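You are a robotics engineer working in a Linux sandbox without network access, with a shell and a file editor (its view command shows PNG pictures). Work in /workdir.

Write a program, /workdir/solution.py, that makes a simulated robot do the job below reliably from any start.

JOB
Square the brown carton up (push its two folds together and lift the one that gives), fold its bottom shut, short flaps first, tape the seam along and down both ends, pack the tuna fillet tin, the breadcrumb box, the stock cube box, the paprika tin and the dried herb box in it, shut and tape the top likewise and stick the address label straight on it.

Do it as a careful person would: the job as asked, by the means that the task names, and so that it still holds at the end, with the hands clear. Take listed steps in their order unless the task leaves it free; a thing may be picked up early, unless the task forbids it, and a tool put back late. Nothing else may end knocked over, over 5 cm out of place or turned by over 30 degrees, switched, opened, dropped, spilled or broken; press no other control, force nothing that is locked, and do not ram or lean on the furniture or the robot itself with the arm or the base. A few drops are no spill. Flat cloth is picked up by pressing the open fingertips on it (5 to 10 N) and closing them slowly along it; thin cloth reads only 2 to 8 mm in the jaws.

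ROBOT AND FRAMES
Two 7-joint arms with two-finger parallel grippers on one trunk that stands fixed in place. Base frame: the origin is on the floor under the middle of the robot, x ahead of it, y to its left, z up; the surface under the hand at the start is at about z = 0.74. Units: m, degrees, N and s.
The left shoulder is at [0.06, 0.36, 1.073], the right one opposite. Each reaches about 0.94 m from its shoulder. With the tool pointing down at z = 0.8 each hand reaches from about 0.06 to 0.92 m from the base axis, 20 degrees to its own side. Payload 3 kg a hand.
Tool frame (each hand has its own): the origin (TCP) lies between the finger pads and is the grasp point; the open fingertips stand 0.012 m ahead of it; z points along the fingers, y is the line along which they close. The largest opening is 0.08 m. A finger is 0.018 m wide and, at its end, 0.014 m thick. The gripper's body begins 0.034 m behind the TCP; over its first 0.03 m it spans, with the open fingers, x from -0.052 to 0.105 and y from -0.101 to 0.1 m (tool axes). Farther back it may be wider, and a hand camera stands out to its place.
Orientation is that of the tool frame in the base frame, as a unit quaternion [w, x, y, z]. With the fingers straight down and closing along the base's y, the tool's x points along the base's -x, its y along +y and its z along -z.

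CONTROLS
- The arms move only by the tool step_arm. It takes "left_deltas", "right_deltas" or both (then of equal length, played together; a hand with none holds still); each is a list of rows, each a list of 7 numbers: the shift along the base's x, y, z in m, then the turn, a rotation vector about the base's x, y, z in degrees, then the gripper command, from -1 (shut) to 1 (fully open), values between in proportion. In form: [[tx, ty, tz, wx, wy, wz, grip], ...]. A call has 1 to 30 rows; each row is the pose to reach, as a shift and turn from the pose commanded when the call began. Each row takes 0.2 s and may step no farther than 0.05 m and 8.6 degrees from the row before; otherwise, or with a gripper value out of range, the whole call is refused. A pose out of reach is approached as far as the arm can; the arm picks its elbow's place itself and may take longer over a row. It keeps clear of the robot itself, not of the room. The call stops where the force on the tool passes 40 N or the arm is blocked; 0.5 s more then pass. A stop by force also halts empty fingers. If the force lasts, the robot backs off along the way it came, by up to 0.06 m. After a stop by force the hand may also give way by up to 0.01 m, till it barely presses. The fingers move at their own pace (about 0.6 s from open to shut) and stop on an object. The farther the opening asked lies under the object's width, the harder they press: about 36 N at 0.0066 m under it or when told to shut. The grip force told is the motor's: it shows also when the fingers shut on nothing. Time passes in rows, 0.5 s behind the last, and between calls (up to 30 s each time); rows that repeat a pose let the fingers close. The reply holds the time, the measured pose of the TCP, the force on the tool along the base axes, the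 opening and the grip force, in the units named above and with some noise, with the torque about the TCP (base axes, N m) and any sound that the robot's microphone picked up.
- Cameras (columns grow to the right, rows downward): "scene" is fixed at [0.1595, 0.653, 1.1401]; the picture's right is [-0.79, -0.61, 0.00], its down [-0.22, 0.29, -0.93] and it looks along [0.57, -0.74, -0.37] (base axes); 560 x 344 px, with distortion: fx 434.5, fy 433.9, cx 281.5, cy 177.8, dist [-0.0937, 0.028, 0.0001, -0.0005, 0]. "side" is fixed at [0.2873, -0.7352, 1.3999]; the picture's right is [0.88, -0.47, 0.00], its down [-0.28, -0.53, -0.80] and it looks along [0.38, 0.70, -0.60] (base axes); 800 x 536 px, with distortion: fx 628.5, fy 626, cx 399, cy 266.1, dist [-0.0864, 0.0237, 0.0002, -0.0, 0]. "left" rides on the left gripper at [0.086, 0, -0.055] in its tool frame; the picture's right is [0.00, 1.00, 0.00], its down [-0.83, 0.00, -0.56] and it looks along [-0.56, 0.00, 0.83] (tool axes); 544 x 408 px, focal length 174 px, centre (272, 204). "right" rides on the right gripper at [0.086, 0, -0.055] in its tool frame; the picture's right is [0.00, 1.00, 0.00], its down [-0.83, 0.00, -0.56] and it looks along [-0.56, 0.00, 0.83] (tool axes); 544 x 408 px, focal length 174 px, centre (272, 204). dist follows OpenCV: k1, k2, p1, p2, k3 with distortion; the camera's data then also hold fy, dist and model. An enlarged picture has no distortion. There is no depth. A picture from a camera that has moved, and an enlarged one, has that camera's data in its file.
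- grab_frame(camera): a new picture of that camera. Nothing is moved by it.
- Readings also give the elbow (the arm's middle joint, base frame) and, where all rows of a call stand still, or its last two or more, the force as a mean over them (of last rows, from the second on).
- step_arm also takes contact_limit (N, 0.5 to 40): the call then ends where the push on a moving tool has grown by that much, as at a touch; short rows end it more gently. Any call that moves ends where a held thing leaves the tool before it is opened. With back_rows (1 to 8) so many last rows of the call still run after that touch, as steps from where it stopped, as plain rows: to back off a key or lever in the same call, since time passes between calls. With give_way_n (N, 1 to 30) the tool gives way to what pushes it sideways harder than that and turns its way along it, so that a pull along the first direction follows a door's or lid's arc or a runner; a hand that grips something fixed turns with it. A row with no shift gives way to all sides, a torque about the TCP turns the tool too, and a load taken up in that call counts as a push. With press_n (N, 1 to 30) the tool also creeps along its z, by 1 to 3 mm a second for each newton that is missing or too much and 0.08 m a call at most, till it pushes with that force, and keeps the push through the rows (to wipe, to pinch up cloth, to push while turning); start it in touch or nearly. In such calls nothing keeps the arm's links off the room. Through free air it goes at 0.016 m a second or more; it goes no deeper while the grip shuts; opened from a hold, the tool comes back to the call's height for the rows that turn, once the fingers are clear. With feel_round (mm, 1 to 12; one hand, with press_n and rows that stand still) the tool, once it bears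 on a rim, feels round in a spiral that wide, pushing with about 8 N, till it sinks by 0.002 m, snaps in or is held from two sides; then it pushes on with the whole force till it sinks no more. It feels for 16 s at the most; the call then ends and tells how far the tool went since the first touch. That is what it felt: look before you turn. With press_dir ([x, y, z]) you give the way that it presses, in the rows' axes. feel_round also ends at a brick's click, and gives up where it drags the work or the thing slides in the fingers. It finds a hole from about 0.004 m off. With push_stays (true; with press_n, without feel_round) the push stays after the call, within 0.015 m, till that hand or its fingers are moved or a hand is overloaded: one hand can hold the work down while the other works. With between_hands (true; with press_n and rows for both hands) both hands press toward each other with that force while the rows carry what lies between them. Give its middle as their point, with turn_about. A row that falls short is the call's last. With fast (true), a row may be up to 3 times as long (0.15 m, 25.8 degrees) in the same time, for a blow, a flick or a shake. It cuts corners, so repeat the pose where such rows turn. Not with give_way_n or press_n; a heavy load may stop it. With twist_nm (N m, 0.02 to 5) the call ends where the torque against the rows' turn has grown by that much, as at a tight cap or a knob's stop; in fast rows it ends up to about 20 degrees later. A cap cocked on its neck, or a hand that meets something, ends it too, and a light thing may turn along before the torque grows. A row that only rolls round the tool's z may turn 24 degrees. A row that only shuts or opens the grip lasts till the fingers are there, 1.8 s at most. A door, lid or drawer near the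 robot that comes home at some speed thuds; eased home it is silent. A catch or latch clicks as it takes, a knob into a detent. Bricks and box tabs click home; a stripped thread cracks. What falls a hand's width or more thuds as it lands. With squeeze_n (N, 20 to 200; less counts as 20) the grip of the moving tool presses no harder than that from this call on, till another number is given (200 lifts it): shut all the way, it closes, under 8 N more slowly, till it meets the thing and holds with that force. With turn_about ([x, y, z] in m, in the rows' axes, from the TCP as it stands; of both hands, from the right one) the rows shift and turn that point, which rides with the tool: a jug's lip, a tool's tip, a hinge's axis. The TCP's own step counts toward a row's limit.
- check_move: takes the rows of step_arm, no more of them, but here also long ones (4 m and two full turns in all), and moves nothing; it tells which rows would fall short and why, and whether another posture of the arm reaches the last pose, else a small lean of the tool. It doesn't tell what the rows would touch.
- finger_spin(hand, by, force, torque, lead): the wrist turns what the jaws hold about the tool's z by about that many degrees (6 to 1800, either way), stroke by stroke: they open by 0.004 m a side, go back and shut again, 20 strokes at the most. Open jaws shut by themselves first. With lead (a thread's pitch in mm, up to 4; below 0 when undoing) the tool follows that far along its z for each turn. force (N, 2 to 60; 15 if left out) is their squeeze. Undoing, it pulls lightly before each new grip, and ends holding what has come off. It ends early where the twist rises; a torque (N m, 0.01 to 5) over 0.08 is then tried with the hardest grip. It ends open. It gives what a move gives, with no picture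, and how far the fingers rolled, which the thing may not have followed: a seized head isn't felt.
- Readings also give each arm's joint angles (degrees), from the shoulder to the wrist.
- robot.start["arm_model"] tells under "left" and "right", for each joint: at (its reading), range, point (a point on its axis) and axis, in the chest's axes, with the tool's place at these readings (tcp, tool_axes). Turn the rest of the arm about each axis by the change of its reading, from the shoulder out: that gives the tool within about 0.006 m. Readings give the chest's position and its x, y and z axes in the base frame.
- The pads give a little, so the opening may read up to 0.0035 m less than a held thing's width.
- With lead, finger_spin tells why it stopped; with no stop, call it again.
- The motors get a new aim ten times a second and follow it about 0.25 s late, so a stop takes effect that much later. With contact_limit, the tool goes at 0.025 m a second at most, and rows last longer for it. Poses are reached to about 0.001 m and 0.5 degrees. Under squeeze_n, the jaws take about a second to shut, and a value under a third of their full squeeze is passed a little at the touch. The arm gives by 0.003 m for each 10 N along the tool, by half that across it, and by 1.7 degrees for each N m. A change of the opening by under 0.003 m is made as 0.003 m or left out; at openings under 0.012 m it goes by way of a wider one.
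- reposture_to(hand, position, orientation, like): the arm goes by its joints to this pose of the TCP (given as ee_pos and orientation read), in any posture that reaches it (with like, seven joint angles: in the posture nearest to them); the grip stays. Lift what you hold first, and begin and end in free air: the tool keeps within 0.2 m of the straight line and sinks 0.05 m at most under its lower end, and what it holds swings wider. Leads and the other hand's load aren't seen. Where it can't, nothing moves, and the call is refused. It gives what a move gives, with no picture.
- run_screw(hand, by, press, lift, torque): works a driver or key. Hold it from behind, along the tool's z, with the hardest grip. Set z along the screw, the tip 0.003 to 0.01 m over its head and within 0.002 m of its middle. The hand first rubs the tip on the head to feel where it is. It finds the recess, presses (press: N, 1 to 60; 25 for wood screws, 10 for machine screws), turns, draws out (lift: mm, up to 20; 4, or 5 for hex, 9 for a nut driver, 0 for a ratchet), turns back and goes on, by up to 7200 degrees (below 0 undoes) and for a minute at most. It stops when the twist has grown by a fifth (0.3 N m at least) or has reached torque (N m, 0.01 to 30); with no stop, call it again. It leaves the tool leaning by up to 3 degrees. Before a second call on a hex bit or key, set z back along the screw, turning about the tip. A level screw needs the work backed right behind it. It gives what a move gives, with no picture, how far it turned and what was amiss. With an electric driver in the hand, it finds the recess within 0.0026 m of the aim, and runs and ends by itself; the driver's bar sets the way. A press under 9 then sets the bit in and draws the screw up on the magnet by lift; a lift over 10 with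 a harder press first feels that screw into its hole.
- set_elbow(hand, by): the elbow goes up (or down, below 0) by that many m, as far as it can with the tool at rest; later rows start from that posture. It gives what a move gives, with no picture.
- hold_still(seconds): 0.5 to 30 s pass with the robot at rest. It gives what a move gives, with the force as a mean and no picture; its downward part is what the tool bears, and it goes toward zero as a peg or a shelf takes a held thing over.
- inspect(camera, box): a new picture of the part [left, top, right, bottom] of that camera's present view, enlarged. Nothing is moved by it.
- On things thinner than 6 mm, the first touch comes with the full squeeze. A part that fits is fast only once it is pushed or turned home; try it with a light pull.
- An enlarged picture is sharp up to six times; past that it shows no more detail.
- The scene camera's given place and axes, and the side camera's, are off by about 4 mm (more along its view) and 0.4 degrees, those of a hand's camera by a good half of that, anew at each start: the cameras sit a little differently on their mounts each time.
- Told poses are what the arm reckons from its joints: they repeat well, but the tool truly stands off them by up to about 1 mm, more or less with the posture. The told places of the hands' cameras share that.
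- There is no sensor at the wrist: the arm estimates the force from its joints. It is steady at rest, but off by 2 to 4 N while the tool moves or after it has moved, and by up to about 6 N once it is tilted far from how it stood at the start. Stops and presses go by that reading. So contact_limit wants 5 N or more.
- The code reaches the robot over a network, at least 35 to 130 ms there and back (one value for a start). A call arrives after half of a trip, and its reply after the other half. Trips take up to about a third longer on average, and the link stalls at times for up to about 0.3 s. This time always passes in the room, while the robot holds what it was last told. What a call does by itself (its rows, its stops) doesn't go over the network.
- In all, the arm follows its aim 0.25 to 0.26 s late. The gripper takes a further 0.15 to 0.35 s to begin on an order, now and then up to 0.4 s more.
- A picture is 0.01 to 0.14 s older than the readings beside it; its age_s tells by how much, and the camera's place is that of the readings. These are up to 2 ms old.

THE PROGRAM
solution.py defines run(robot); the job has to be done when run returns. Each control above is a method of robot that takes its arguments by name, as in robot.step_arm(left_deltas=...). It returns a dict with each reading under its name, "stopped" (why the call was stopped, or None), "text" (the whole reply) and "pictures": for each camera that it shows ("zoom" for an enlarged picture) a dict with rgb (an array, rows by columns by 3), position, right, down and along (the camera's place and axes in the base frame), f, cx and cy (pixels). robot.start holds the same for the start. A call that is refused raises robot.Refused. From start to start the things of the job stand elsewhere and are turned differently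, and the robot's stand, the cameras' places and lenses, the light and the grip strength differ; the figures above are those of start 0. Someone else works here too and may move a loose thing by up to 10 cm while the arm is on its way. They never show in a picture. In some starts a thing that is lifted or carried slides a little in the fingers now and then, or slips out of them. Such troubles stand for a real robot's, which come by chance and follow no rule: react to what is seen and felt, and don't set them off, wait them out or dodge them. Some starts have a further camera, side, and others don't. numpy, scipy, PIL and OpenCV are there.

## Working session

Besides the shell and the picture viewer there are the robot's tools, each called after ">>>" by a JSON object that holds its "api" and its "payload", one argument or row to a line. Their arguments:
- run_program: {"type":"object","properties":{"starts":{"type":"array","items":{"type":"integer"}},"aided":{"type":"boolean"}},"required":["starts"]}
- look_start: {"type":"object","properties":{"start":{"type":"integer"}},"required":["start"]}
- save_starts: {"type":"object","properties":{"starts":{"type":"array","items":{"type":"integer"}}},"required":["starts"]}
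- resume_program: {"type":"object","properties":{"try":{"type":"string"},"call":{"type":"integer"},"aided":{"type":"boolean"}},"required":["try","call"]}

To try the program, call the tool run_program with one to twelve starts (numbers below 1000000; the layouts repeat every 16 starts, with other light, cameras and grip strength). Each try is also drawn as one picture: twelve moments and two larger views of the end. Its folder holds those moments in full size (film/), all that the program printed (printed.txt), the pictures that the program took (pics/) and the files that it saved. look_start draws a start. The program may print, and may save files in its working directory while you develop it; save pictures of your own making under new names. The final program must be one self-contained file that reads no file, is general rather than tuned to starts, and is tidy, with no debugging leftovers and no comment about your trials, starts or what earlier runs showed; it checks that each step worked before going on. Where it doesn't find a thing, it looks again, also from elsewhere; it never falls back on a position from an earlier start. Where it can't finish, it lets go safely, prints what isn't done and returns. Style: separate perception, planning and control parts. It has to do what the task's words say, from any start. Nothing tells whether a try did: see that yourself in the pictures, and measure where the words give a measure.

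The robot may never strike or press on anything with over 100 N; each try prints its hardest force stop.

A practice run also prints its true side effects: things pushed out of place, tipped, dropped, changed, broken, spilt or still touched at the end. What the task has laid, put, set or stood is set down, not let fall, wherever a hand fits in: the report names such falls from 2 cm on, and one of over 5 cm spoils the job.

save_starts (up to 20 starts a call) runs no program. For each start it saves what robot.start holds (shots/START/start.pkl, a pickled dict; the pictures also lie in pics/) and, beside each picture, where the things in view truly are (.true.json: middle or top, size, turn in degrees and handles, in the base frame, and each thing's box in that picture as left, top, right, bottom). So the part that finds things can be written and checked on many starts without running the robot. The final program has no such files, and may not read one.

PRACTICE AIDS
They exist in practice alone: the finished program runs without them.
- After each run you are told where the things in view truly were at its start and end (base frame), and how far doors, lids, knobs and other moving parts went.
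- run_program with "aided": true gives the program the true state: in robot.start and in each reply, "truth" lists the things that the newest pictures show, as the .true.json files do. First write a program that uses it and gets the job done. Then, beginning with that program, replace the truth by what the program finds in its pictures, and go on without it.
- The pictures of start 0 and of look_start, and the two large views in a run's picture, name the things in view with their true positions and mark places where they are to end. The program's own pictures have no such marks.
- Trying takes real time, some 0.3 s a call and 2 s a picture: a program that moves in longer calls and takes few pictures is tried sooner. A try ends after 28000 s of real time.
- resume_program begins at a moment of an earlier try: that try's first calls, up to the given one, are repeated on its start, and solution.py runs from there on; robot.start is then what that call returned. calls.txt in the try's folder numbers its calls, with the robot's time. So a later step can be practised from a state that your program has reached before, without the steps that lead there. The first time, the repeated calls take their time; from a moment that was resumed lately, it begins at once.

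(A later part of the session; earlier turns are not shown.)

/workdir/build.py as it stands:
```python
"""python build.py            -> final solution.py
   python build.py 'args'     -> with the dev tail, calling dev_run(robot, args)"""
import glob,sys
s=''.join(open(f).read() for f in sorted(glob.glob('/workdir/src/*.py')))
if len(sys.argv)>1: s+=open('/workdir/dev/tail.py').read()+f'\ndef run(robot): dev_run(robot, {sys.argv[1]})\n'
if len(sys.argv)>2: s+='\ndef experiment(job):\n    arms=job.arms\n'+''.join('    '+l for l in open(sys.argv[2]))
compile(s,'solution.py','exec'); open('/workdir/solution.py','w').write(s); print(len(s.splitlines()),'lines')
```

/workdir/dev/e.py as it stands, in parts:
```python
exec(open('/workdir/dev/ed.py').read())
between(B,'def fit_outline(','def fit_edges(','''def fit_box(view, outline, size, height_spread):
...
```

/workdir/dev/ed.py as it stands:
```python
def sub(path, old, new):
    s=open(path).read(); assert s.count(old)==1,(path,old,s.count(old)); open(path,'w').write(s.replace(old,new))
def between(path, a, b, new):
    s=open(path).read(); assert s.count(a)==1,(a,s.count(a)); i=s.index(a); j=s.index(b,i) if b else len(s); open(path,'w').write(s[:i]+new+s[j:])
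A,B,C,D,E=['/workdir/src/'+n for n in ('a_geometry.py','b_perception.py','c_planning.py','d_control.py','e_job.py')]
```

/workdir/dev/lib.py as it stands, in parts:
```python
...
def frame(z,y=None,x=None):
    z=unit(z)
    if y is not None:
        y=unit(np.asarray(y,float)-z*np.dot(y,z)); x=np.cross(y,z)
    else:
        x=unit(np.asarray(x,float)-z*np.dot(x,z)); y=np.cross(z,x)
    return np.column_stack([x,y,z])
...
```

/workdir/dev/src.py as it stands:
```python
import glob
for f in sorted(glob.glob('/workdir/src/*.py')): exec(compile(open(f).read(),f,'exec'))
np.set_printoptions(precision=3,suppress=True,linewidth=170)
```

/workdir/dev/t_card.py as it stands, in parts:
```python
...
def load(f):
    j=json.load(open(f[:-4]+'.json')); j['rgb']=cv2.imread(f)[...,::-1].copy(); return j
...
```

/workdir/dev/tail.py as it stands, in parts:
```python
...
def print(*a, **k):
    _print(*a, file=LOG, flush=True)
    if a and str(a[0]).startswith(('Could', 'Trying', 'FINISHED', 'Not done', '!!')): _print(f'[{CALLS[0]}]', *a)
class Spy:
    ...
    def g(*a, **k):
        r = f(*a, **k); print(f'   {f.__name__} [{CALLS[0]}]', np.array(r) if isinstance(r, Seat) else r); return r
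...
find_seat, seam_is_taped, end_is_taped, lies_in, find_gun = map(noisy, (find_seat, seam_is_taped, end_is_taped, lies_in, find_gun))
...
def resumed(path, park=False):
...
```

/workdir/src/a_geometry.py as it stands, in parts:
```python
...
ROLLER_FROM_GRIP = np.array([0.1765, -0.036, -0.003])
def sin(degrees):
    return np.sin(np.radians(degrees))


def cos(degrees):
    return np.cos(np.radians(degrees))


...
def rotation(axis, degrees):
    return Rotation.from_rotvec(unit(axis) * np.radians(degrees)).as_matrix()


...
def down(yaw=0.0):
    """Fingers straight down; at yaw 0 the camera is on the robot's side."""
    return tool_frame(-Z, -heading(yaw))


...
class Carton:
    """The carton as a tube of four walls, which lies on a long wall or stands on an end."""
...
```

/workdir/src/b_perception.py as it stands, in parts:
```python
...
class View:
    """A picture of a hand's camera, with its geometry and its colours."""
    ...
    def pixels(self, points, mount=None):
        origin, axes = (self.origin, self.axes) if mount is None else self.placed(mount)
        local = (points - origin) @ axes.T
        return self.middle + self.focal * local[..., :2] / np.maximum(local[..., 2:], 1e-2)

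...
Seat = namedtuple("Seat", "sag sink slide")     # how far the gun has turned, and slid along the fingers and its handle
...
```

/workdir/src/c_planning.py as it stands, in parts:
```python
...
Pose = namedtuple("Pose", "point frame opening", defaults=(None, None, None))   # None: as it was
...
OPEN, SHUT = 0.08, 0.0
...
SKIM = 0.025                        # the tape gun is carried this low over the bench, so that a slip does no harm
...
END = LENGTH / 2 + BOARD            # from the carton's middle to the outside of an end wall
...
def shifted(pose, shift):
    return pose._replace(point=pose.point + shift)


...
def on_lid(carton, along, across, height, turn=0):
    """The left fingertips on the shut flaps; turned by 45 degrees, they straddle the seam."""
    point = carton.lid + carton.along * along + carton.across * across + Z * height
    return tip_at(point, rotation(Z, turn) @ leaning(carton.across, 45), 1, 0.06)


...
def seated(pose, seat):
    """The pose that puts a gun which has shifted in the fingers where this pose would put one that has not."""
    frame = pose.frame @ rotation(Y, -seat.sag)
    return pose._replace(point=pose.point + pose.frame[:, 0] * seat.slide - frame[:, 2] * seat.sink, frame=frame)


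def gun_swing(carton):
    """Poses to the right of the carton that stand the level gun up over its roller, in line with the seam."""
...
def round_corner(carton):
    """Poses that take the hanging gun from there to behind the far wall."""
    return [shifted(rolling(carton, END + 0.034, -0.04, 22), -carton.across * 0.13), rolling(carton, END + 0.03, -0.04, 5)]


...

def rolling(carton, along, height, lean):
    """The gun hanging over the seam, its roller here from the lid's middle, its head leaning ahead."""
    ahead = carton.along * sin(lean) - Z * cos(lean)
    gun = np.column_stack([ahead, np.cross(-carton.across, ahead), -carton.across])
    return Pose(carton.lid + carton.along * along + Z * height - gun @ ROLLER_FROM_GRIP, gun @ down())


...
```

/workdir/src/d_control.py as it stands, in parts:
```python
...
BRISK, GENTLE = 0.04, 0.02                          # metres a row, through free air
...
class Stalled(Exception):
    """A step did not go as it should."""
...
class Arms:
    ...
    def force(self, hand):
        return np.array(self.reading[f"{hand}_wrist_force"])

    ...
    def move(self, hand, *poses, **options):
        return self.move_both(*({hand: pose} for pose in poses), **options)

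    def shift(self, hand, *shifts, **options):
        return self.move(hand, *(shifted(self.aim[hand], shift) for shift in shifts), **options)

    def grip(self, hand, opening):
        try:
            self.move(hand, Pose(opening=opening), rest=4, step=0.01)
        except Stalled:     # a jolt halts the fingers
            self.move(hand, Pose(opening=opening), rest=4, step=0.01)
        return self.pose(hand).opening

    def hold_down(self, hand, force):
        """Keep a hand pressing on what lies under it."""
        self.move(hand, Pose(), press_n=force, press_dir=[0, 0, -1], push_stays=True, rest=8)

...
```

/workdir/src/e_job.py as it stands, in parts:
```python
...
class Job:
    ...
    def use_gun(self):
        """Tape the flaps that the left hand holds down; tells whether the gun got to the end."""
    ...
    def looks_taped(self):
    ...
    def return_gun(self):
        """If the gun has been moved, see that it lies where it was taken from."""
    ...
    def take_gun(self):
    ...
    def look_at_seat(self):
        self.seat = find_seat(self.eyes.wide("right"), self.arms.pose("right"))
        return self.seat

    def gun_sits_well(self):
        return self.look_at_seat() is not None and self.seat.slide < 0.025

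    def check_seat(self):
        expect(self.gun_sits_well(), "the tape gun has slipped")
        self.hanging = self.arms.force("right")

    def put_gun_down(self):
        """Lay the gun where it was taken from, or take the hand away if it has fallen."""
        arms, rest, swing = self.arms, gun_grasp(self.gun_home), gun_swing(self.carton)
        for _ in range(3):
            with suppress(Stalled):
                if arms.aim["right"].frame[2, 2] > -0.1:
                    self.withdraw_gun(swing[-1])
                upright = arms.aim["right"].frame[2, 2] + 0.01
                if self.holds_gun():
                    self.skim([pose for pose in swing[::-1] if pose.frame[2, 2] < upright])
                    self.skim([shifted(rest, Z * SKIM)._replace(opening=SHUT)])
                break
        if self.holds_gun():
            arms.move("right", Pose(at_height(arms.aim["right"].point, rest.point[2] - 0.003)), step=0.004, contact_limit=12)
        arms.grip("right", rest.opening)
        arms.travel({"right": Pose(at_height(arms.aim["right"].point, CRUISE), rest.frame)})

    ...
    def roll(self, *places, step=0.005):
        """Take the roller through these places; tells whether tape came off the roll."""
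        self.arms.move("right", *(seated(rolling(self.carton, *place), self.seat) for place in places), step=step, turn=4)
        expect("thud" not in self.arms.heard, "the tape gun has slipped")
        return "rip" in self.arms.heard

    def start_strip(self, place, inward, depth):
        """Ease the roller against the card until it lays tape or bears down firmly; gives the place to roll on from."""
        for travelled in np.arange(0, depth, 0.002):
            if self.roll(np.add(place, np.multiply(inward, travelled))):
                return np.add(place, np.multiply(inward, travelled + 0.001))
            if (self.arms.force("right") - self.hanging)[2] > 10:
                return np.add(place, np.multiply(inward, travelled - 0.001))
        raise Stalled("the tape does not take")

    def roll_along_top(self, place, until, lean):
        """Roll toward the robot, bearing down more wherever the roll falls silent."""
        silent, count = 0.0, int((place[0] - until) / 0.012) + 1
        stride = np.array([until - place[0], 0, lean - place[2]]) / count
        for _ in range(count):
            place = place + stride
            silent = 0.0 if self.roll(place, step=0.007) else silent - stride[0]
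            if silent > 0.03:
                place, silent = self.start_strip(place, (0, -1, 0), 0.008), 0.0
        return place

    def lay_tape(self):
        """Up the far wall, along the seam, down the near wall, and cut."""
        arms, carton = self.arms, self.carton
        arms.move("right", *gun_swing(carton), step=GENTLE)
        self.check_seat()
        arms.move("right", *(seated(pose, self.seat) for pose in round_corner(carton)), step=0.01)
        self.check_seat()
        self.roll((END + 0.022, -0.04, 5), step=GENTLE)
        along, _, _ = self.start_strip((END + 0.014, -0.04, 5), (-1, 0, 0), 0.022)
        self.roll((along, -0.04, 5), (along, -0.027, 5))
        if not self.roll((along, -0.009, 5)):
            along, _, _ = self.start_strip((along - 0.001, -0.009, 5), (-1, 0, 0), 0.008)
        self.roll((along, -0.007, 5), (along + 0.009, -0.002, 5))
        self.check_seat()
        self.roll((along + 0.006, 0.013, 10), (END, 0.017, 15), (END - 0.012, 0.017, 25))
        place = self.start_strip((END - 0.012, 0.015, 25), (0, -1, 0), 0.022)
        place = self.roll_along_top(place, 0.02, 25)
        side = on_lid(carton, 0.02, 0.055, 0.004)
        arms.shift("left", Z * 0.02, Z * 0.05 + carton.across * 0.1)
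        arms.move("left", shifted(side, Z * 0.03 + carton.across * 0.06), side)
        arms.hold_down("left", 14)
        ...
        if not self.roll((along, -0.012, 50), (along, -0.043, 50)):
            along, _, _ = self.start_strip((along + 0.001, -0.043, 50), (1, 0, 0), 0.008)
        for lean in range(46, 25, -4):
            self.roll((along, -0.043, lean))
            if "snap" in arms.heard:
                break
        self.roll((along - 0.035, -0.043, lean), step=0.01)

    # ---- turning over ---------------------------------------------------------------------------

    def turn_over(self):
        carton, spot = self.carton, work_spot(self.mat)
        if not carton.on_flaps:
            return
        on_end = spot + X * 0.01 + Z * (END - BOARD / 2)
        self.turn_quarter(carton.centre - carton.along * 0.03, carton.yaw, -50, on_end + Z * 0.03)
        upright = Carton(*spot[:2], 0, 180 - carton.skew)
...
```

```bash
cd /workdir; cat > /tmp/exp.py <<'EOF'
spy=arms.robot
resumed('/workdir/runs/097_start156/state4.pkl')(job)
job.carton=carton=Carton(0.6371,-0.3401,0.6,88.9,on_flaps=True,flaps=(90,)*4)
arms.aim['left']=arms.aim['left']._replace(opening=0.06)
arms.shift("right", *(Z * height for height in (0.004, 0.012, SKIM)), step=GENTLE, rest=1)
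arms.move("right", *gun_swing(carton), step=GENTLE); job.check_seat()
arms.move("right", *(seated(pose, job.seat) for pose in round_corner(carton)), step=0.01); job.check_seat()
job.roll((END + 0.022, -0.04, 5), step=GENTLE)
for h in (-0.04,-0.025,-0.009):
    for out,depth in ((0.014,0),(0.018,-0.002),(0.024,-0.004),(0.034,-0.004)):
        job.roll((END + out, h, 5), step=GENTLE); a=arms.heard
        r=job.roll((END + depth, h, 5), step=0.045)
        print('!! dab',h,out,depth,r,a,arms.heard,arms.force('right')-job.hanging)
        if r: break
print('!! off',job.roll((END+0.009, -0.002, 5)), arms.heard)
job.check_seat()
job.roll((END + 0.006, 0.013, 10), (END, 0.017, 15), (END - 0.012, 0.017, 25)); print('!!',arms.heard)
place = job.start_strip((END - 0.012, 0.015, 25), (0, -1, 0), 0.022); print('!! top',place, arms.heard)
place = job.roll_along_top(place, 0.02, 25)
spy.inspect(camera='side', box=[200,60,560,300])
EOF
python build.py 'first=99' /tmp/exp.py
cd dev; cat > t_gunpic.py <<'EOF'
from src import *
import pickle
D=pickle.load(open('/workdir/runs/097_start156/data.pkl','rb'))
d=[d for d in D if d['call']==103][0]
v=View(d['picture'],d['gains'],d['mount']); g=find_gun(v)
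R=rotation(Z,g.yaw)
xs=np.arange(-0.21,0.14,0.0004); ys=np.arange(0.08,-0.10,-0.0004)
P=g.hub+np.stack(np.broadcast_arrays(xs[None,:],ys[:,None],-0.02+0*xs[None,:]),-1)@R.T
px=v.pixels(P).astype(np.float32)
img=cv2.remap(d['picture']['rgb'],px[...,0],px[...,1],cv2.INTER_LINEAR)
cv2.imwrite('/workdir/v/a.png',img[...,::-1])
EOF
python t_gunpic.py
```

```text
2207 lines
```

>>> {"api": "resume_program", "payload": {
  "try": "097_start156",
  "call": 106,
  "aided": false
}}

```text
start 156: the program crashed; ended at 240 s after 2 calls; force stops 0; side effects: rk carton back bottom is still touched; rk carton front bottom is still touched; picture: runs/100_start156/film.png
truly, at the start (base frame, m): brown carton middle [0.678, -0.299, 0.744], turned -106.0 degrees; tuna fillet tin middle [0.596, 0.073, 0.753], turned -79.0 degrees; brown carton inside top [0.64, -0.288, 0.82], turned -106.0 degrees; breadcrumb box middle [0.712, 0.04, 0.756], turned 124.0 degrees; stock cube box middle [0.845, 0.116, 0.752], turned 122.0 degrees; paprika tin middle [0.572, -0.064, 0.755], turned 25.0 degrees; dried herb box middle [0.734, -0.083, 0.753], turned -177.0 degrees; address label middle [0.817, -0.008, 0.815], turned -91.0 degrees; brown carton back bottom flap middle [0.555, -0.419, 0.753], turned to 0.0 degrees (shut 90.0, open 0.0); brown carton right bottom flap middle [0.549, -0.454, 0.746], turned to -0.0 degrees (shut 90.0, open 0.0); brown carton front bottom flap middle [0.598, -0.276, 0.744], turned to 0.0 degrees (shut 90.0, open 0.0); brown carton left bottom flap middle [0.611, -0.243, 0.75], turned to 0.0 degrees (shut 90.0, open 0.0); brown carton back wall middle [0.636, -0.443, 0.753], turned to 178.0 degrees (shut 90.0, open 0.0); brown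 carton right wall middle [0.626, -0.477, 0.746], turned to 2.0 degrees (shut 90.0, open 0.0); brown carton left wall middle [0.688, -0.266, 0.75], turned to 2.0 degrees (shut 90.0, open 0.0); brown carton back top flap middle [0.716, -0.467, 0.753], turned to 0.0 degrees (shut 90.0, open 0.0)
truly, at the end (base frame, m): brown carton middle [0.637, -0.264, 0.863], turned -180.0 degrees; tuna fillet tin middle [0.596, 0.073, 0.753], turned -79.0 degrees; brown carton inside top [0.638, -0.341, 0.903], turned -180.0 degrees; breadcrumb box middle [0.712, 0.04, 0.756], turned 124.0 degrees; stock cube box middle [0.845, 0.116, 0.752], turned 122.0 degrees; paprika tin middle [0.572, -0.064, 0.755], turned 25.0 degrees; dried herb box middle [0.734, -0.083, 0.753], turned -177.0 degrees; address label middle [0.817, -0.008, 0.815], turned -91.0 degrees; brown carton right bottom flap middle [0.563, -0.342, 0.906], turned to 89.5 degrees (shut 90.0, open 0.0); red tape gun middle [0.635, -0.568, 0.769], turned -3.0 degrees; brown carton front bottom flap middle [0.637, -0.302, 0.912], turned to 85.5 degrees (shut 90.0, open 0.0); brown carton right wall middle [0.525, -0.341, 0.863], turned to 88.9 degrees (shut 90.0, open 0.0); brown carton back bottom flap middle [0.635, -0.38, 0.912], turned to 86.2 degrees (shut 90.0, open 0.0); brown carton back wall middle [0.635, -0.418, 0.863], turned to 91.1 degrees (shut 90.0, open 0.0); brown carton left bottom flap middle [0.71, -0.34, 0.906], turned to 89.5 degrees (shut 90.0, open 0.0); brown carton right top flap middle [0.525, -0.341, 0.783], turned to 0.1 degrees (shut 90.0, open 0.0)
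truly, parts that move: brown carton back bottom flap turns from 90 (shut) to 0 (open) degrees: 0 at the start, 0 to 90 on the way, 86.2 at the end; brown carton right bottom flap turns from 90 (shut) to 0 (open) degrees: -0 at the start, -0 to 89.7 on the way, 89.5 at the end; brown carton front bottom flap turns from 90 (shut) to 0 (open) degrees: 0 at the start, 0 to 90 on the way, 85.5 at the end; brown carton left bottom flap turns from 90 (shut) to 0 (open) degrees: 0 at the start, 0 to 89.7 on the way, 89.5 at the end; brown carton back wall turns from 90 (shut) to 0 (open) degrees: 178 at the start, 91.1 to 178 on the way, 91.1 at the end; brown carton right wall turns from 90 (shut) to 0 (open) degrees: 2 at the start, 2 to 88.9 on the way, 88.9 at the end; brown carton left wall turns from 90 (shut) to 0 (open) degrees: 2 at the start, 2 to 2 on the way, 2 at the end; brown carton back top flap turns from 90 (shut) to 0 (open) degrees: 0 at the start, 0 to 0 on the way, 0 at the end
Traceback (most recent call last):
  File "solution.py", line 2184, in run
    def run(robot): dev_run(robot, first=99)
                    ~~~~~~~^^^^^^^^^^^^^^^^^
  File "solution.py", line 2162, in dev_run
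    if 'experiment' in globals(): experiment(job)
                                  ~~~~~~~~~~^^^^^
  File "solution.py", line 2193, in experiment
    arms.move("right", *gun_swing(carton), step=GENTLE); job.check_seat()
    ~~~~~~~~~^^^^^^^^^^^^^^^^^^^^^^^^^^^^^^^^^^^^^^^^^^
  File "solution.py", line 1252, in move
    return self.move_both(*({hand: pose} for pose in poses), **options)
           ~~~~~~~~~~~~~~^^^^^^^^^^^^^^^^^^^^^^^^^^^^^^^^^^^^^^^^^^^^^^
  File "solution.py", line 1276, in move_both
    if self.play(rows[:count], options):
       ~~~~~~~~~^^^^^^^^^^^^^^^^^^^^^^^
  File "solution.py", line 1318, in play
    expect(not stopped or "contact_limit" in options and "left the tool" not in stopped, stopped)
    ~~~~~~^^^^^^^^^^^^^^^^^^^^^^^^^^^^^^^^^^^^^^^^^^^^^^^^^^^^^^^^^^^^^^^^^^^^^^^^^^^^^^^^^^^^^^^
  File "solution.py", line 1229, in expect
    raise Stalled(complaint)
<run_path>.Stalled: stopped in row 12 (right hand): the held thing left the tool; the commanded pose is now the measured one
```

View /workdir/v/a.png

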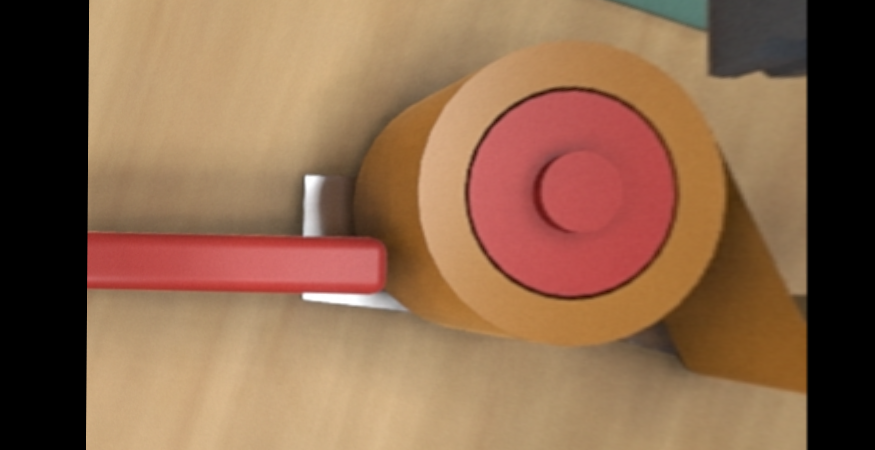

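>>> {"api": "resume_program", "payload": {
  "try": "099_start156",
  "call": 106,
  "aided": false
}}

```text
start 156: the program crashed; ended at 252 s after 6 calls; force stops 0; side effects: rk carton back bottom is still touched; rk carton front bottom is still touched; rk gun is still touched; picture: runs/101_start156/film.png
truly, at the start (base frame, m): brown carton middle [0.678, -0.299, 0.744], turned -106.0 degrees; tuna fillet tin middle [0.596, 0.073, 0.753], turned -79.0 degrees; brown carton inside top [0.64, -0.288, 0.82], turned -106.0 degrees; breadcrumb box middle [0.712, 0.04, 0.756], turned 124.0 degrees; stock cube box middle [0.845, 0.116, 0.752], turned 122.0 degrees; paprika tin middle [0.572, -0.064, 0.755], turned 25.0 degrees; dried herb box middle [0.734, -0.083, 0.753], turned -177.0 degrees; address label middle [0.817, -0.008, 0.815], turned -91.0 degrees; brown carton back bottom flap middle [0.555, -0.419, 0.753], turned to 0.0 degrees (shut 90.0, open 0.0); brown carton right bottom flap middle [0.549, -0.454, 0.746], turned to -0.0 degrees (shut 90.0, open 0.0); brown carton front bottom flap middle [0.598, -0.276, 0.744], turned to 0.0 degrees (shut 90.0, open 0.0); brown carton left bottom flap middle [0.611, -0.243, 0.75], turned to 0.0 degrees (shut 90.0, open 0.0); brown carton back wall middle [0.636, -0.443, 0.753], turned to 178.0 degrees (shut 90.0, open 0.0); brown carton right wall middle [0.626, -0.477, 0.746], turned to 2.0 degrees (shut 90.0, open 0.0); brown carton left wall middle [0.688, -0.266, 0.75], turned to 2.0 degrees (shut 90.0, open 0.0); brown carton back top flap middle [0.716, -0.467, 0.753], turned to 0.0 degrees (shut 90.0, open 0.0)
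truly, at the end (base frame, m): brown carton middle [0.637, -0.263, 0.863], turned -180.0 degrees; tuna fillet tin middle [0.596, 0.073, 0.753], turned -79.0 degrees; brown carton inside top [0.638, -0.34, 0.903], turned -180.0 degrees; breadcrumb box middle [0.712, 0.04, 0.756], turned 124.0 degrees; stock cube box middle [0.845, 0.116, 0.752], turned 122.0 degrees; paprika tin middle [0.572, -0.064, 0.755], turned 25.0 degrees; dried herb box middle [0.734, -0.083, 0.753], turned -177.0 degrees; address label middle [0.817, -0.008, 0.815], turned -91.0 degrees; brown carton right bottom flap middle [0.563, -0.341, 0.905], turned to 89.7 degrees (shut 90.0, open 0.0); brown carton right wall middle [0.524, -0.341, 0.863], turned to 88.9 degrees (shut 90.0, open 0.0); brown carton front bottom flap middle [0.637, -0.301, 0.909], turned to 90.0 degrees (shut 90.0, open 0.0); brown carton back bottom flap middle [0.635, -0.379, 0.909], turned to 90.0 degrees (shut 90.0, open 0.0); brown carton back wall middle [0.635, -0.417, 0.863], turned to 91.1 degrees (shut 90.0, open 0.0); brown carton left bottom flap middle [0.71, -0.339, 0.905], turned to 89.7 degrees (shut 90.0, open 0.0); brown carton right top flap middle [0.525, -0.34, 0.783], turned to 0.1 degrees (shut 90.0, open 0.0); red tape gun middle [0.822, -0.352, 0.899], turned -80.0 degrees
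truly, parts that move: brown carton back bottom flap turns from 90 (shut) to 0 (open) degrees: 0 at the start, 0 to 90 on the way, 90 at the end; brown carton right bottom flap turns from 90 (shut) to 0 (open) degrees: -0 at the start, -0 to 89.7 on the way, 89.7 at the end; brown carton front bottom flap turns from 90 (shut) to 0 (open) degrees: 0 at the start, 0 to 90 on the way, 90 at the end; brown carton left bottom flap turns from 90 (shut) to 0 (open) degrees: 0 at the start, 0 to 89.7 on the way, 89.7 at the end; brown carton back wall turns from 90 (shut) to 0 (open) degrees: 178 at the start, 91.1 to 178 on the way, 91.1 at the end; brown carton right wall turns from 90 (shut) to 0 (open) degrees: 2 at the start, 2 to 88.9 on the way, 88.9 at the end; brown carton left wall turns from 90 (shut) to 0 (open) degrees: 2 at the start, 2 to 2 on the way, 2 at the end; brown carton back top flap turns from 90 (shut) to 0 (open) degrees: 0 at the start, 0 to 0 on the way, 0 at the end
Traceback (most recent call last):
  File "solution.py", line 2184, in run
    def run(robot): dev_run(robot, first=99)
                    ~~~~~~~^^^^^^^^^^^^^^^^^
  File "solution.py", line 2162, in dev_run
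    if 'experiment' in globals(): experiment(job)
                                  ~~~~~~~~~~^^^^^
  File "solution.py", line 2194, in experiment
    arms.move("right", *(seated(pose, job.seat) for pose in round_corner(carton)), step=0.01); job.check_seat()
                                                                                               ~~~~~~~~~~~~~~^^
  File "solution.py", line 1708, in check_seat
    expect(self.gun_sits_well(), "the tape gun has slipped")
    ~~~~~~^^^^^^^^^^^^^^^^^^^^^^^^^^^^^^^^^^^^^^^^^^^^^^^^^^
  File "solution.py", line 1229, in expect
    raise Stalled(complaint)
<run_path>.Stalled: the tape gun has slipped
```

```bash
cd /workdir; cat > /tmp/exp.py <<'EOF'
spy=arms.robot
resumed('/workdir/runs/097_start156/state4.pkl')(job)
job.carton=carton=Carton(0.6371,-0.3401,0.6,88.9,on_flaps=True,flaps=(90,)*4)
job.gun_home=job.gun
arms.aim['left']=arms.aim['left']._replace(opening=0.06)
arms.shift("right", *(Z * height for height in (0.004, 0.012, SKIM)), step=GENTLE, rest=1)
for _ in range(3):
    try:
        arms.move("right", *gun_swing(carton), step=GENTLE); job.check_seat()
        arms.move("right", *(seated(pose, job.seat) for pose in round_corner(carton)), step=0.01); job.check_seat()
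        break
    except Stalled as e:
        print('!!',e); job.put_gun_down(); job.take_gun()
job.roll((END + 0.022, -0.04, 5), step=GENTLE)
for h in (-0.04,-0.025,-0.009):
    for out,depth in ((0.014,0),(0.018,-0.002),(0.024,-0.004),(0.034,-0.004)):
        job.roll((END + out, h, 5), step=GENTLE); a=arms.heard
        r=job.roll((END + depth, h, 5), step=0.045)
        print('!! dab',h,out,depth,r,a,arms.heard,arms.force('right')-job.hanging)
        if r: break
print('!! off',job.roll((END+0.009, -0.002, 5)), arms.heard)
job.check_seat()
job.roll((END + 0.006, 0.013, 10), (END, 0.017, 15), (END - 0.012, 0.017, 25)); print('!!',arms.heard)
place = job.start_strip((END - 0.012, 0.015, 25), (0, -1, 0), 0.022); print('!! top',place, arms.heard)
place = job.roll_along_top(place, 0.02, 25)
spy.inspect(camera='side', box=[200,60,560,300])
EOF
python build.py 'first=99' /tmp/exp.py
```

```text
2213 lines
```

>>> {"api": "resume_program", "payload": {
  "try": "097_start156",
  "call": 106,
  "aided": false
}}

```text
start 156: the program ran to its end; ended at 288 s after 45 calls; force stops 0; side effects: rk carton back bottom is still touched; rk carton front bottom is still touched; rk gun is still touched; picture: runs/102_start156/film.png
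truly, at the start (base frame, m): brown carton middle [0.678, -0.299, 0.744], turned -106.0 degrees; tuna fillet tin middle [0.596, 0.073, 0.753], turned -79.0 degrees; brown carton inside top [0.64, -0.288, 0.82], turned -106.0 degrees; breadcrumb box middle [0.712, 0.04, 0.756], turned 124.0 degrees; stock cube box middle [0.845, 0.116, 0.752], turned 122.0 degrees; paprika tin middle [0.572, -0.064, 0.755], turned 25.0 degrees; dried herb box middle [0.734, -0.083, 0.753], turned -177.0 degrees; address label middle [0.817, -0.008, 0.815], turned -91.0 degrees; brown carton back bottom flap middle [0.555, -0.419, 0.753], turned to 0.0 degrees (shut 90.0, open 0.0); brown carton right bottom flap middle [0.549, -0.454, 0.746], turned to -0.0 degrees (shut 90.0, open 0.0); brown carton front bottom flap middle [0.598, -0.276, 0.744], turned to 0.0 degrees (shut 90.0, open 0.0); brown carton left bottom flap middle [0.611, -0.243, 0.75], turned to 0.0 degrees (shut 90.0, open 0.0); brown carton back wall middle [0.636, -0.443, 0.753], turned to 178.0 degrees (shut 90.0, open 0.0); brown carton right wall middle [0.626, -0.477, 0.746], turned to 2.0 degrees (shut 90.0, open 0.0); brown carton left wall middle [0.688, -0.266, 0.75], turned to 2.0 degrees (shut 90.0, open 0.0); brown carton back top flap middle [0.716, -0.467, 0.753], turned to 0.0 degrees (shut 90.0, open 0.0)
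truly, at the end (base frame, m): brown carton middle [0.637, -0.263, 0.863], turned -180.0 degrees; tuna fillet tin middle [0.596, 0.073, 0.753], turned -79.0 degrees; breadcrumb box middle [0.712, 0.04, 0.756], turned 124.0 degrees; stock cube box middle [0.845, 0.116, 0.752], turned 122.0 degrees; paprika tin middle [0.572, -0.064, 0.755], turned 25.0 degrees; dried herb box middle [0.734, -0.083, 0.753], turned -177.0 degrees; address label middle [0.817, -0.008, 0.815], turned -91.0 degrees; brown carton right bottom flap middle [0.562, -0.341, 0.905], turned to 90.0 degrees (shut 90.0, open 0.0); red tape gun middle [0.646, -0.338, 1.071], turned 1.0 degrees; brown carton right wall middle [0.524, -0.341, 0.863], turned to 88.9 degrees (shut 90.0, open 0.0); brown carton front bottom flap middle [0.637, -0.301, 0.909], turned to 90.3 degrees (shut 90.0, open 0.0); brown carton back bottom flap middle [0.635, -0.379, 0.909], turned to 90.3 degrees (shut 90.0, open 0.0); brown carton back wall middle [0.635, -0.417, 0.863], turned to 91.1 degrees (shut 90.0, open 0.0); brown carton left bottom flap middle [0.709, -0.339, 0.905], turned to 90.0 degrees (shut 90.0, open 0.0); brown carton right top flap middle [0.524, -0.34, 0.783], turned to 0.1 degrees (shut 90.0, open 0.0); brown carton back top flap middle [0.635, -0.417, 0.78], turned to 0.3 degrees (shut 90.0, open 0.0)
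truly, parts that move: brown carton back bottom flap turns from 90 (shut) to 0 (open) degrees: 0 at the start, 0 to 90.3 on the way, 90.3 at the end; brown carton right bottom flap turns from 90 (shut) to 0 (open) degrees: -0 at the start, -0 to 90 on the way, 90 at the end; brown carton front bottom flap turns from 90 (shut) to 0 (open) degrees: 0 at the start, 0 to 90.3 on the way, 90.3 at the end; brown carton left bottom flap turns from 90 (shut) to 0 (open) degrees: 0 at the start, 0 to 90 on the way, 90 at the end; brown carton back wall turns from 90 (shut) to 0 (open) degrees: 178 at the start, 91.1 to 178 on the way, 91.1 at the end; brown carton right wall turns from 90 (shut) to 0 (open) degrees: 2 at the start, 2 to 88.9 on the way, 88.9 at the end; brown carton left wall turns from 90 (shut) to 0 (open) degrees: 2 at the start, 2 to 2 on the way, 2 at the end; brown carton back top flap turns from 90 (shut) to 0 (open) degrees: 0 at the start, 0 to 0.3 on the way, 0.3 at the end
[9] !! dab -0.04 0.014 0 False   [ 4.6  0.7 -0.3]
[11] !! dab -0.04 0.018 -0.002 False   [ 4.4  2.5 -0.4]
[13] !! dab -0.04 0.024 -0.004 True  heard: rip [ 4.4  0.5 -0.7]
[15] !! dab -0.025 0.014 0 False   [ 5.   1.5 -1.6]
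[17] !! dab -0.025 0.018 -0.002 False   [ 4.1  2.5 -1.4]
[19] !! dab -0.025 0.024 -0.004 False   [ 3.8  0.6 -0.6]
[21] !! dab -0.025 0.034 -0.004 False   [ 3.   1.5 -1.1]
[23] !! dab -0.009 0.014 0 False   [ 2.1  1.  -0.9]
[25] !! dab -0.009 0.018 -0.002 False   [4.8 1.2 0.4]
[27] !! dab -0.009 0.024 -0.004 False   [ 5.8  2.  -1. ]
[29] !! dab -0.009 0.034 -0.004 False   [4.8 1.8 0.2]
[30] !! off False 
[32] !! 
[37] !! top [ 0.102  0.006 25.   ] heard: rip
```

```bash
cd /workdir; cat > /tmp/exp.py <<'EOF'
spy=arms.robot
resumed('/workdir/runs/097_start156/state4.pkl')(job)
job.carton=carton=Carton(0.6371,-0.3401,0.6,88.9,on_flaps=True,flaps=(90,)*4)
job.gun_home=job.gun
arms.aim['left']=arms.aim['left']._replace(opening=0.06)
pre=Seat(-8,0,0)
for _ in range(3):
    try:
        arms.grip('right',0.04)
        arms.move('right',seated(arms.aim['right'],pre),rest=1)
        arms.grip('right',SHUT)
        arms.shift("right", *(Z * height for height in (0.004, 0.012, SKIM)), step=GENTLE, rest=1)
        job.look_at_seat()
        sw=gun_swing(carton)
        arms.move("right", *[seated(p,pre) for p in sw[:3]],*sw[3:], step=GENTLE); job.check_seat(); print('!! seat',np.array(job.seat))
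        arms.move("right", *(seated(pose, job.seat) for pose in round_corner(carton)), step=0.01); job.check_seat()
        break
    except Stalled as e:
        print('!!',e); job.put_gun_down(); job.take_gun(); arms.shift('right',-Z*SKIM)
job.roll((END + 0.022, -0.04, 5), step=GENTLE)
def t(tag,*p,**k):
    r=job.roll(*p,**k); print('!!',tag,r,arms.force('right')-job.hanging); return r
for lean in (5,14,-5):
    job.roll((END + 0.02, -0.04, lean), step=GENTLE)
    if t(f'static {lean}',(END+0.012,-0.04,lean),(END+0.006,-0.04,lean),(END+0.001,-0.04,lean),(END+0.001,-0.04,lean)): break
    if t(f'down {lean}',(END+0.001,-0.046,lean),step=0.002): break
    if t(f'up {lean}',(END+0.001,-0.04,lean),step=0.002): break
for h in (-0.034,-0.027,-0.02,-0.015,-0.009,-0.007): t(f'on {h}',(END+0.001,h,lean))
EOF
python build.py 'first=99' /tmp/exp.py
```

```text
2215 lines
```

>>> {"api": "resume_program", "payload": {
  "try": "097_start156",
  "call": 106,
  "aided": false
}}

```text
start 156: the program ran to its end; ended at 279 s after 29 calls; force stops 0; side effects: rk carton back bottom is still touched; rk carton front bottom is still touched; rk gun is still touched; picture: runs/103_start156/film.png
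truly, at the start (base frame, m): brown carton middle [0.678, -0.299, 0.744], turned -106.0 degrees; tuna fillet tin middle [0.596, 0.073, 0.753], turned -79.0 degrees; brown carton inside top [0.64, -0.288, 0.82], turned -106.0 degrees; breadcrumb box middle [0.712, 0.04, 0.756], turned 124.0 degrees; stock cube box middle [0.845, 0.116, 0.752], turned 122.0 degrees; paprika tin middle [0.572, -0.064, 0.755], turned 25.0 degrees; dried herb box middle [0.734, -0.083, 0.753], turned -177.0 degrees; address label middle [0.817, -0.008, 0.815], turned -91.0 degrees; brown carton back bottom flap middle [0.555, -0.419, 0.753], turned to 0.0 degrees (shut 90.0, open 0.0); brown carton right bottom flap middle [0.549, -0.454, 0.746], turned to -0.0 degrees (shut 90.0, open 0.0); brown carton front bottom flap middle [0.598, -0.276, 0.744], turned to 0.0 degrees (shut 90.0, open 0.0); brown carton left bottom flap middle [0.611, -0.243, 0.75], turned to 0.0 degrees (shut 90.0, open 0.0); brown carton back wall middle [0.636, -0.443, 0.753], turned to 178.0 degrees (shut 90.0, open 0.0); brown carton right wall middle [0.626, -0.477, 0.746], turned to 2.0 degrees (shut 90.0, open 0.0); brown carton left wall middle [0.688, -0.266, 0.75], turned to 2.0 degrees (shut 90.0, open 0.0); brown carton back top flap middle [0.716, -0.467, 0.753], turned to 0.0 degrees (shut 90.0, open 0.0)
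truly, at the end (base frame, m): brown carton middle [0.637, -0.263, 0.863], turned -180.0 degrees; tuna fillet tin middle [0.596, 0.073, 0.753], turned -79.0 degrees; brown carton inside top [0.637, -0.34, 0.903], turned -180.0 degrees; breadcrumb box middle [0.712, 0.04, 0.756], turned 124.0 degrees; stock cube box middle [0.845, 0.116, 0.752], turned 122.0 degrees; paprika tin middle [0.572, -0.064, 0.755], turned 25.0 degrees; dried herb box middle [0.734, -0.083, 0.753], turned -177.0 degrees; address label middle [0.817, -0.008, 0.815], turned -91.0 degrees; brown carton right bottom flap middle [0.562, -0.341, 0.905], turned to 89.7 degrees (shut 90.0, open 0.0); red tape gun middle [0.819, -0.337, 1.041], turned 177.0 degrees; brown carton right wall middle [0.524, -0.341, 0.863], turned to 88.9 degrees (shut 90.0, open 0.0); brown carton front bottom flap middle [0.637, -0.301, 0.909], turned to 90.0 degrees (shut 90.0, open 0.0); brown carton back bottom flap middle [0.635, -0.378, 0.909], turned to 90.0 degrees (shut 90.0, open 0.0); brown carton back wall middle [0.635, -0.417, 0.863], turned to 91.1 degrees (shut 90.0, open 0.0); brown carton left bottom flap middle [0.71, -0.339, 0.905], turned to 89.7 degrees (shut 90.0, open 0.0); brown carton right top flap middle [0.524, -0.34, 0.783], turned to 0.1 degrees (shut 90.0, open 0.0)
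truly, parts that move: brown carton back bottom flap turns from 90 (shut) to 0 (open) degrees: 0 at the start, 0 to 90 on the way, 90 at the end; brown carton right bottom flap turns from 90 (shut) to 0 (open) degrees: -0 at the start, -0 to 89.7 on the way, 89.7 at the end; brown carton front bottom flap turns from 90 (shut) to 0 (open) degrees: 0 at the start, 0 to 90 on the way, 90 at the end; brown carton left bottom flap turns from 90 (shut) to 0 (open) degrees: 0 at the start, 0 to 89.7 on the way, 89.7 at the end; brown carton back wall turns from 90 (shut) to 0 (open) degrees: 178 at the start, 91.1 to 178 on the way, 91.1 at the end; brown carton right wall turns from 90 (shut) to 0 (open) degrees: 2 at the start, 2 to 88.9 on the way, 88.9 at the end; brown carton left wall turns from 90 (shut) to 0 (open) degrees: 2 at the start, 2 to 2 on the way, 2 at the end; brown carton back top flap turns from 90 (shut) to 0 (open) degrees: 0 at the start, 0 to 0 on the way, 0 at the end
[8] !! seat [ 1.689 -0.002  0.   ]
[13] !! static 5 False [ 3.3  0.3 -1.1]
[14] !! down 5 False [ 1.8 -0.6  1.5]
[15] !! up 5 False [ 1.3  1.1 -1.4]
[17] !! static 14 False [ 3.9  0.2 -1.2]
[18] !! down 14 False [ 3.6 -0.7  0.7]
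[19] !! up 14 False [ 1.7 -0.1 -0.2]
[21] !! static -5 False [ 3.9  0.  -0.5]
[22] !! down -5 False [ 1.4 -1.1 -1. ]
[23] !! up -5 False [ 2.  -0.8 -1.1]
[24] !! on -0.034 False [ 1.7 -0.7 -1.9]
[25] !! on -0.027 False [ 1.2 -1.2 -2.4]
[26] !! on -0.02 False [ 3.   0.6 -0.1]
[27] !! on -0.015 False [ 0.9 -1.  -0.3]
[28] !! on -0.009 False [ 1.1 -0.7 -0.4]
[29] !! on -0.007 False [ 0.8 -0.3 -1.2]
```

```bash
cd /workdir; python - <<'EOF'
exec(open('/workdir/dev/ed.py').read())
between(C,'def rolling(carton','# ---- turning over','''def rolling(carton, along, height, lean, twist=0):
    """The gun hanging over the seam, its roller here from the lid's middle, its head leaning ahead, the hand twisted on."""
    ahead = carton.along * sin(lean) - Z * cos(lean)
    gun = np.column_stack([ahead, np.cross(-carton.across, ahead), -carton.across])
    return Pose(carton.lid + carton.along * along + Z * height - gun @ ROLLER_FROM_GRIP, gun @ down(twist))


''')
between(E,'    def start_strip','    # ---- turning over','''    def start_strip(self, place, inward, depth):
        """Ease the roller against the card until it lays tape or bears down firmly; gives the place to roll on from."""
        inward, place = np.r_[inward, 0, 0], np.array(place, float)
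        for place in place + np.outer(np.arange(0, depth, 0.002), inward):
            if self.roll(place):
                return place + inward * 0.001
            if (self.arms.force("right") - self.hanging)[2] > 10:
                return place - inward * 0.001
        # Against a wall a weak grip yields too soon; the more the handle is twisted in it, the harder it bites.
        twist = np.array([0, 0, 0, 3 * inward[0]])
        while twist.any() and abs(place[3]) < 17:
            place = place + twist
            if self.roll(place):
                return place + twist
        raise Stalled("the tape does not take")

    def roll_along_top(self, place, until, lean):
        """Roll toward the robot, bearing down more wherever the roll falls silent."""
        silent, count = 0.0, int((place[0] - until) / 0.012) + 1
        stride = np.array([until - place[0], 0, lean - place[2], 0]) / count
        for _ in range(count):
            place = place + stride
            silent = 0.0 if self.roll(place, step=0.007) else silent - stride[0]
            if silent > 0.03:
                place, silent = self.start_strip(place, (0, -1), 0.008), 0.0
        return place

    def lay_tape(self):
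        """Up the far wall, along the seam, down the near wall, and cut."""
        arms, carton = self.arms, self.carton
        arms.move("right", *gun_swing(carton), step=GENTLE)
        self.check_seat()
        arms.move("right", *(seated(pose, self.seat) for pose in round_corner(carton)), step=0.01)
        self.check_seat()
        self.roll((END + 0.022, -0.04, 5), step=GENTLE)
        along, _, _, twist = self.start_strip((END + 0.014, -0.04, 5, 0), (-1, 0), 0.02)
        self.roll((along, -0.04, 5, twist), (along, -0.027, 5, twist))
        if not self.roll((along, -0.009, 5, twist)):
            along, _, _, twist = self.start_strip((along - 0.001, -0.009, 5, twist), (-1, 0), 0.006)
        self.roll((along, -0.007, 5), (along + 0.009, -0.002, 5))
        self.check_seat()
        self.roll((along + 0.006, 0.013, 10), (END, 0.017, 15), (END - 0.012, 0.017, 25))
        place = self.start_strip((END - 0.012, 0.015, 25, 0), (0, -1), 0.022)
        place = self.roll_along_top(place, 0.02, 25)
        side = on_lid(carton, 0.02, 0.055, 0.004)
        arms.shift("left", Z * 0.02, Z * 0.05 + carton.across * 0.1)
        arms.move("left", shifted(side, Z * 0.03 + carton.across * 0.06), side)
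        arms.hold_down("left", 14)
        place = self.roll_along_top(place, -0.04, 50)
        height = self.roll_along_top(place, 0.004 - END, 50)[1]
        self.roll((0.004 - END, height + 0.009, 50), (-END - 0.02, height + 0.009, 50),
                  (-END - 0.029, 0.004, 50), (-END - 0.029, -0.018, 50))
        along, _, _, twist = self.start_strip((-END - 0.021, -0.018, 50, 0), (1, 0), 0.02)
        if not self.roll((along, -0.012, 50, twist), (along, -0.043, 50, twist)):
            along, _, _, twist = self.start_strip((along + 0.001, -0.043, 50, twist), (1, 0), 0.004)
        for lean in range(46, 25, -4):
            self.roll((along, -0.043, lean, twist))
            if "snap" in arms.heard:
                break
        self.roll((along, -0.043, lean), (along - 0.035, -0.043, lean), step=0.01)

''')
sub(E,'arms.aim["right"].frame[2, 2] > -0.1:','arms.aim["right"].frame[2, 2] > -0.23:')
sub(E,'self.look_at_seat() is not None and self.seat.slide < 0.025','self.look_at_seat() is not None and self.seat.slide < 0.025 and self.seat.sag < 13')
EOF
grep -n "^def down" -A6 src/a_geometry.py
cd dev; python - <<'EOF'
from src import *
c=Carton(0.637,-0.3,0)
a=rolling(c,0,0,5,0); b=rolling(c,0,0,5,10); d=rolling(c,0,0,15,0)
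print(np.round(b.frame-d.frame,4), a.point,b.point)
EOF
cat > /tmp/exp.py <<'EOF'
resumed('/workdir/runs/097_start156/state4.pkl')(job)
job.carton=carton=Carton(0.6371,-0.3401,0.6,88.9,on_flaps=True,flaps=(90,)*4)
arms.aim['left']=arms.aim['left']._replace(opening=0.06)
arms.grip('right',0.05); arms.shift('right',Z*0.25)
for _ in range(2):
    if job.use_gun(): break
    arms.hold_down('left',12)
arms.shift("left", (Z + Y) * 0.05, Z * 0.12 + Y * 0.12)
job.return_gun()
print('!! taped',job.looks_taped())
EOF
cd ..; python build.py 'first=99' /tmp/exp.py
```

```text
103:def down(yaw=0.0):
104-    """Fingers straight down; at yaw 0 the camera is on the robot's side."""
105-    return tool_frame(-Z, -heading(yaw))
106-
107-
108-def leaning(outward, tilt):
109-    """Fingers down, with the hand leaning outward and its camera on the outside."""
[[ 0.  0.  0.]
 [ 0. -0.  0.]
 [ 0.  0.  0.]] [ 0.657 -0.303  1.015] [ 0.657 -0.303  1.015]
2204 lines
```

>>> {"api": "resume_program", "payload": {
  "try": "097_start156",
  "call": 106,
  "aided": false
}}

```text
start 156: the program ran to its end; ended at 393 s after 106 calls; force stops 0; side effects: none; picture: runs/104_start156/film.png
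truly, at the start (base frame, m): brown carton middle [0.678, -0.299, 0.744], turned -106.0 degrees; tuna fillet tin middle [0.596, 0.073, 0.753], turned -79.0 degrees; brown carton inside top [0.64, -0.288, 0.82], turned -106.0 degrees; breadcrumb box middle [0.712, 0.04, 0.756], turned 124.0 degrees; stock cube box middle [0.845, 0.116, 0.752], turned 122.0 degrees; paprika tin middle [0.572, -0.064, 0.755], turned 25.0 degrees; dried herb box middle [0.734, -0.083, 0.753], turned -177.0 degrees; address label middle [0.817, -0.008, 0.815], turned -91.0 degrees; brown carton back bottom flap middle [0.555, -0.419, 0.753], turned to 0.0 degrees (shut 90.0, open 0.0); brown carton right bottom flap middle [0.549, -0.454, 0.746], turned to -0.0 degrees (shut 90.0, open 0.0); brown carton front bottom flap middle [0.598, -0.276, 0.744], turned to 0.0 degrees (shut 90.0, open 0.0); brown carton left bottom flap middle [0.611, -0.243, 0.75], turned to 0.0 degrees (shut 90.0, open 0.0); brown carton back wall middle [0.636, -0.443, 0.753], turned to 178.0 degrees (shut 90.0, open 0.0); brown carton right wall middle [0.626, -0.477, 0.746], turned to 2.0 degrees (shut 90.0, open 0.0); brown carton left wall middle [0.688, -0.266, 0.75], turned to 2.0 degrees (shut 90.0, open 0.0); brown carton back top flap middle [0.716, -0.467, 0.753], turned to 0.0 degrees (shut 90.0, open 0.0)
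truly, at the end (base frame, m): brown carton middle [0.637, -0.263, 0.863], turned -179.0 degrees; tuna fillet tin middle [0.596, 0.073, 0.753], turned -79.0 degrees; brown carton inside top [0.638, -0.34, 0.903], turned -179.0 degrees; breadcrumb box middle [0.712, 0.04, 0.756], turned 124.0 degrees; stock cube box middle [0.845, 0.116, 0.752], turned 122.0 degrees; paprika tin middle [0.572, -0.064, 0.755], turned 25.0 degrees; dried herb box middle [0.734, -0.083, 0.753], turned -177.0 degrees; address label middle [0.817, -0.008, 0.815], turned -91.0 degrees; brown carton back bottom flap middle [0.635, -0.379, 0.909], turned to 89.9 degrees (shut 90.0, open 0.0); brown carton back wall middle [0.636, -0.417, 0.863], turned to 91.2 degrees (shut 90.0, open 0.0); brown carton front bottom flap middle [0.637, -0.301, 0.909], turned to 90.2 degrees (shut 90.0, open 0.0); brown carton right bottom flap middle [0.563, -0.342, 0.905], turned to 89.9 degrees (shut 90.0, open 0.0); brown carton left bottom flap middle [0.71, -0.338, 0.905], turned to 89.9 degrees (shut 90.0, open 0.0); red tape gun middle [0.764, -0.661, 0.769], turned 20.0 degrees; brown carton back top flap middle [0.636, -0.416, 0.78], turned to 1.1 degrees (shut 90.0, open 0.0); brown carton left wall middle [0.748, -0.339, 0.863], turned to 88.8 degrees (shut 90.0, open 0.0)
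truly, parts that move: brown carton back bottom flap turns from 90 (shut) to 0 (open) degrees: 0 at the start, 0 to 90.3 on the way, 89.9 at the end; brown carton right bottom flap turns from 90 (shut) to 0 (open) degrees: -0 at the start, -0 to 90 on the way, 89.9 at the end; brown carton front bottom flap turns from 90 (shut) to 0 (open) degrees: 0 at the start, 0 to 90.3 on the way, 90.2 at the end; brown carton left bottom flap turns from 90 (shut) to 0 (open) degrees: 0 at the start, 0 to 90 on the way, 89.9 at the end; brown carton back wall turns from 90 (shut) to 0 (open) degrees: 178 at the start, 91.1 to 178 on the way, 91.2 at the end; brown carton right wall turns from 90 (shut) to 0 (open) degrees: 2 at the start, 2 to 88.9 on the way, 88.8 at the end; brown carton left wall turns from 90 (shut) to 0 (open) degrees: 2 at the start, 2 to 88.8 on the way, 88.8 at the end; brown carton back top flap turns from 90 (shut) to 0 (open) degrees: 0 at the start, 0 to 4.1 on the way, 1.1 at the end
[106] !! taped True
```

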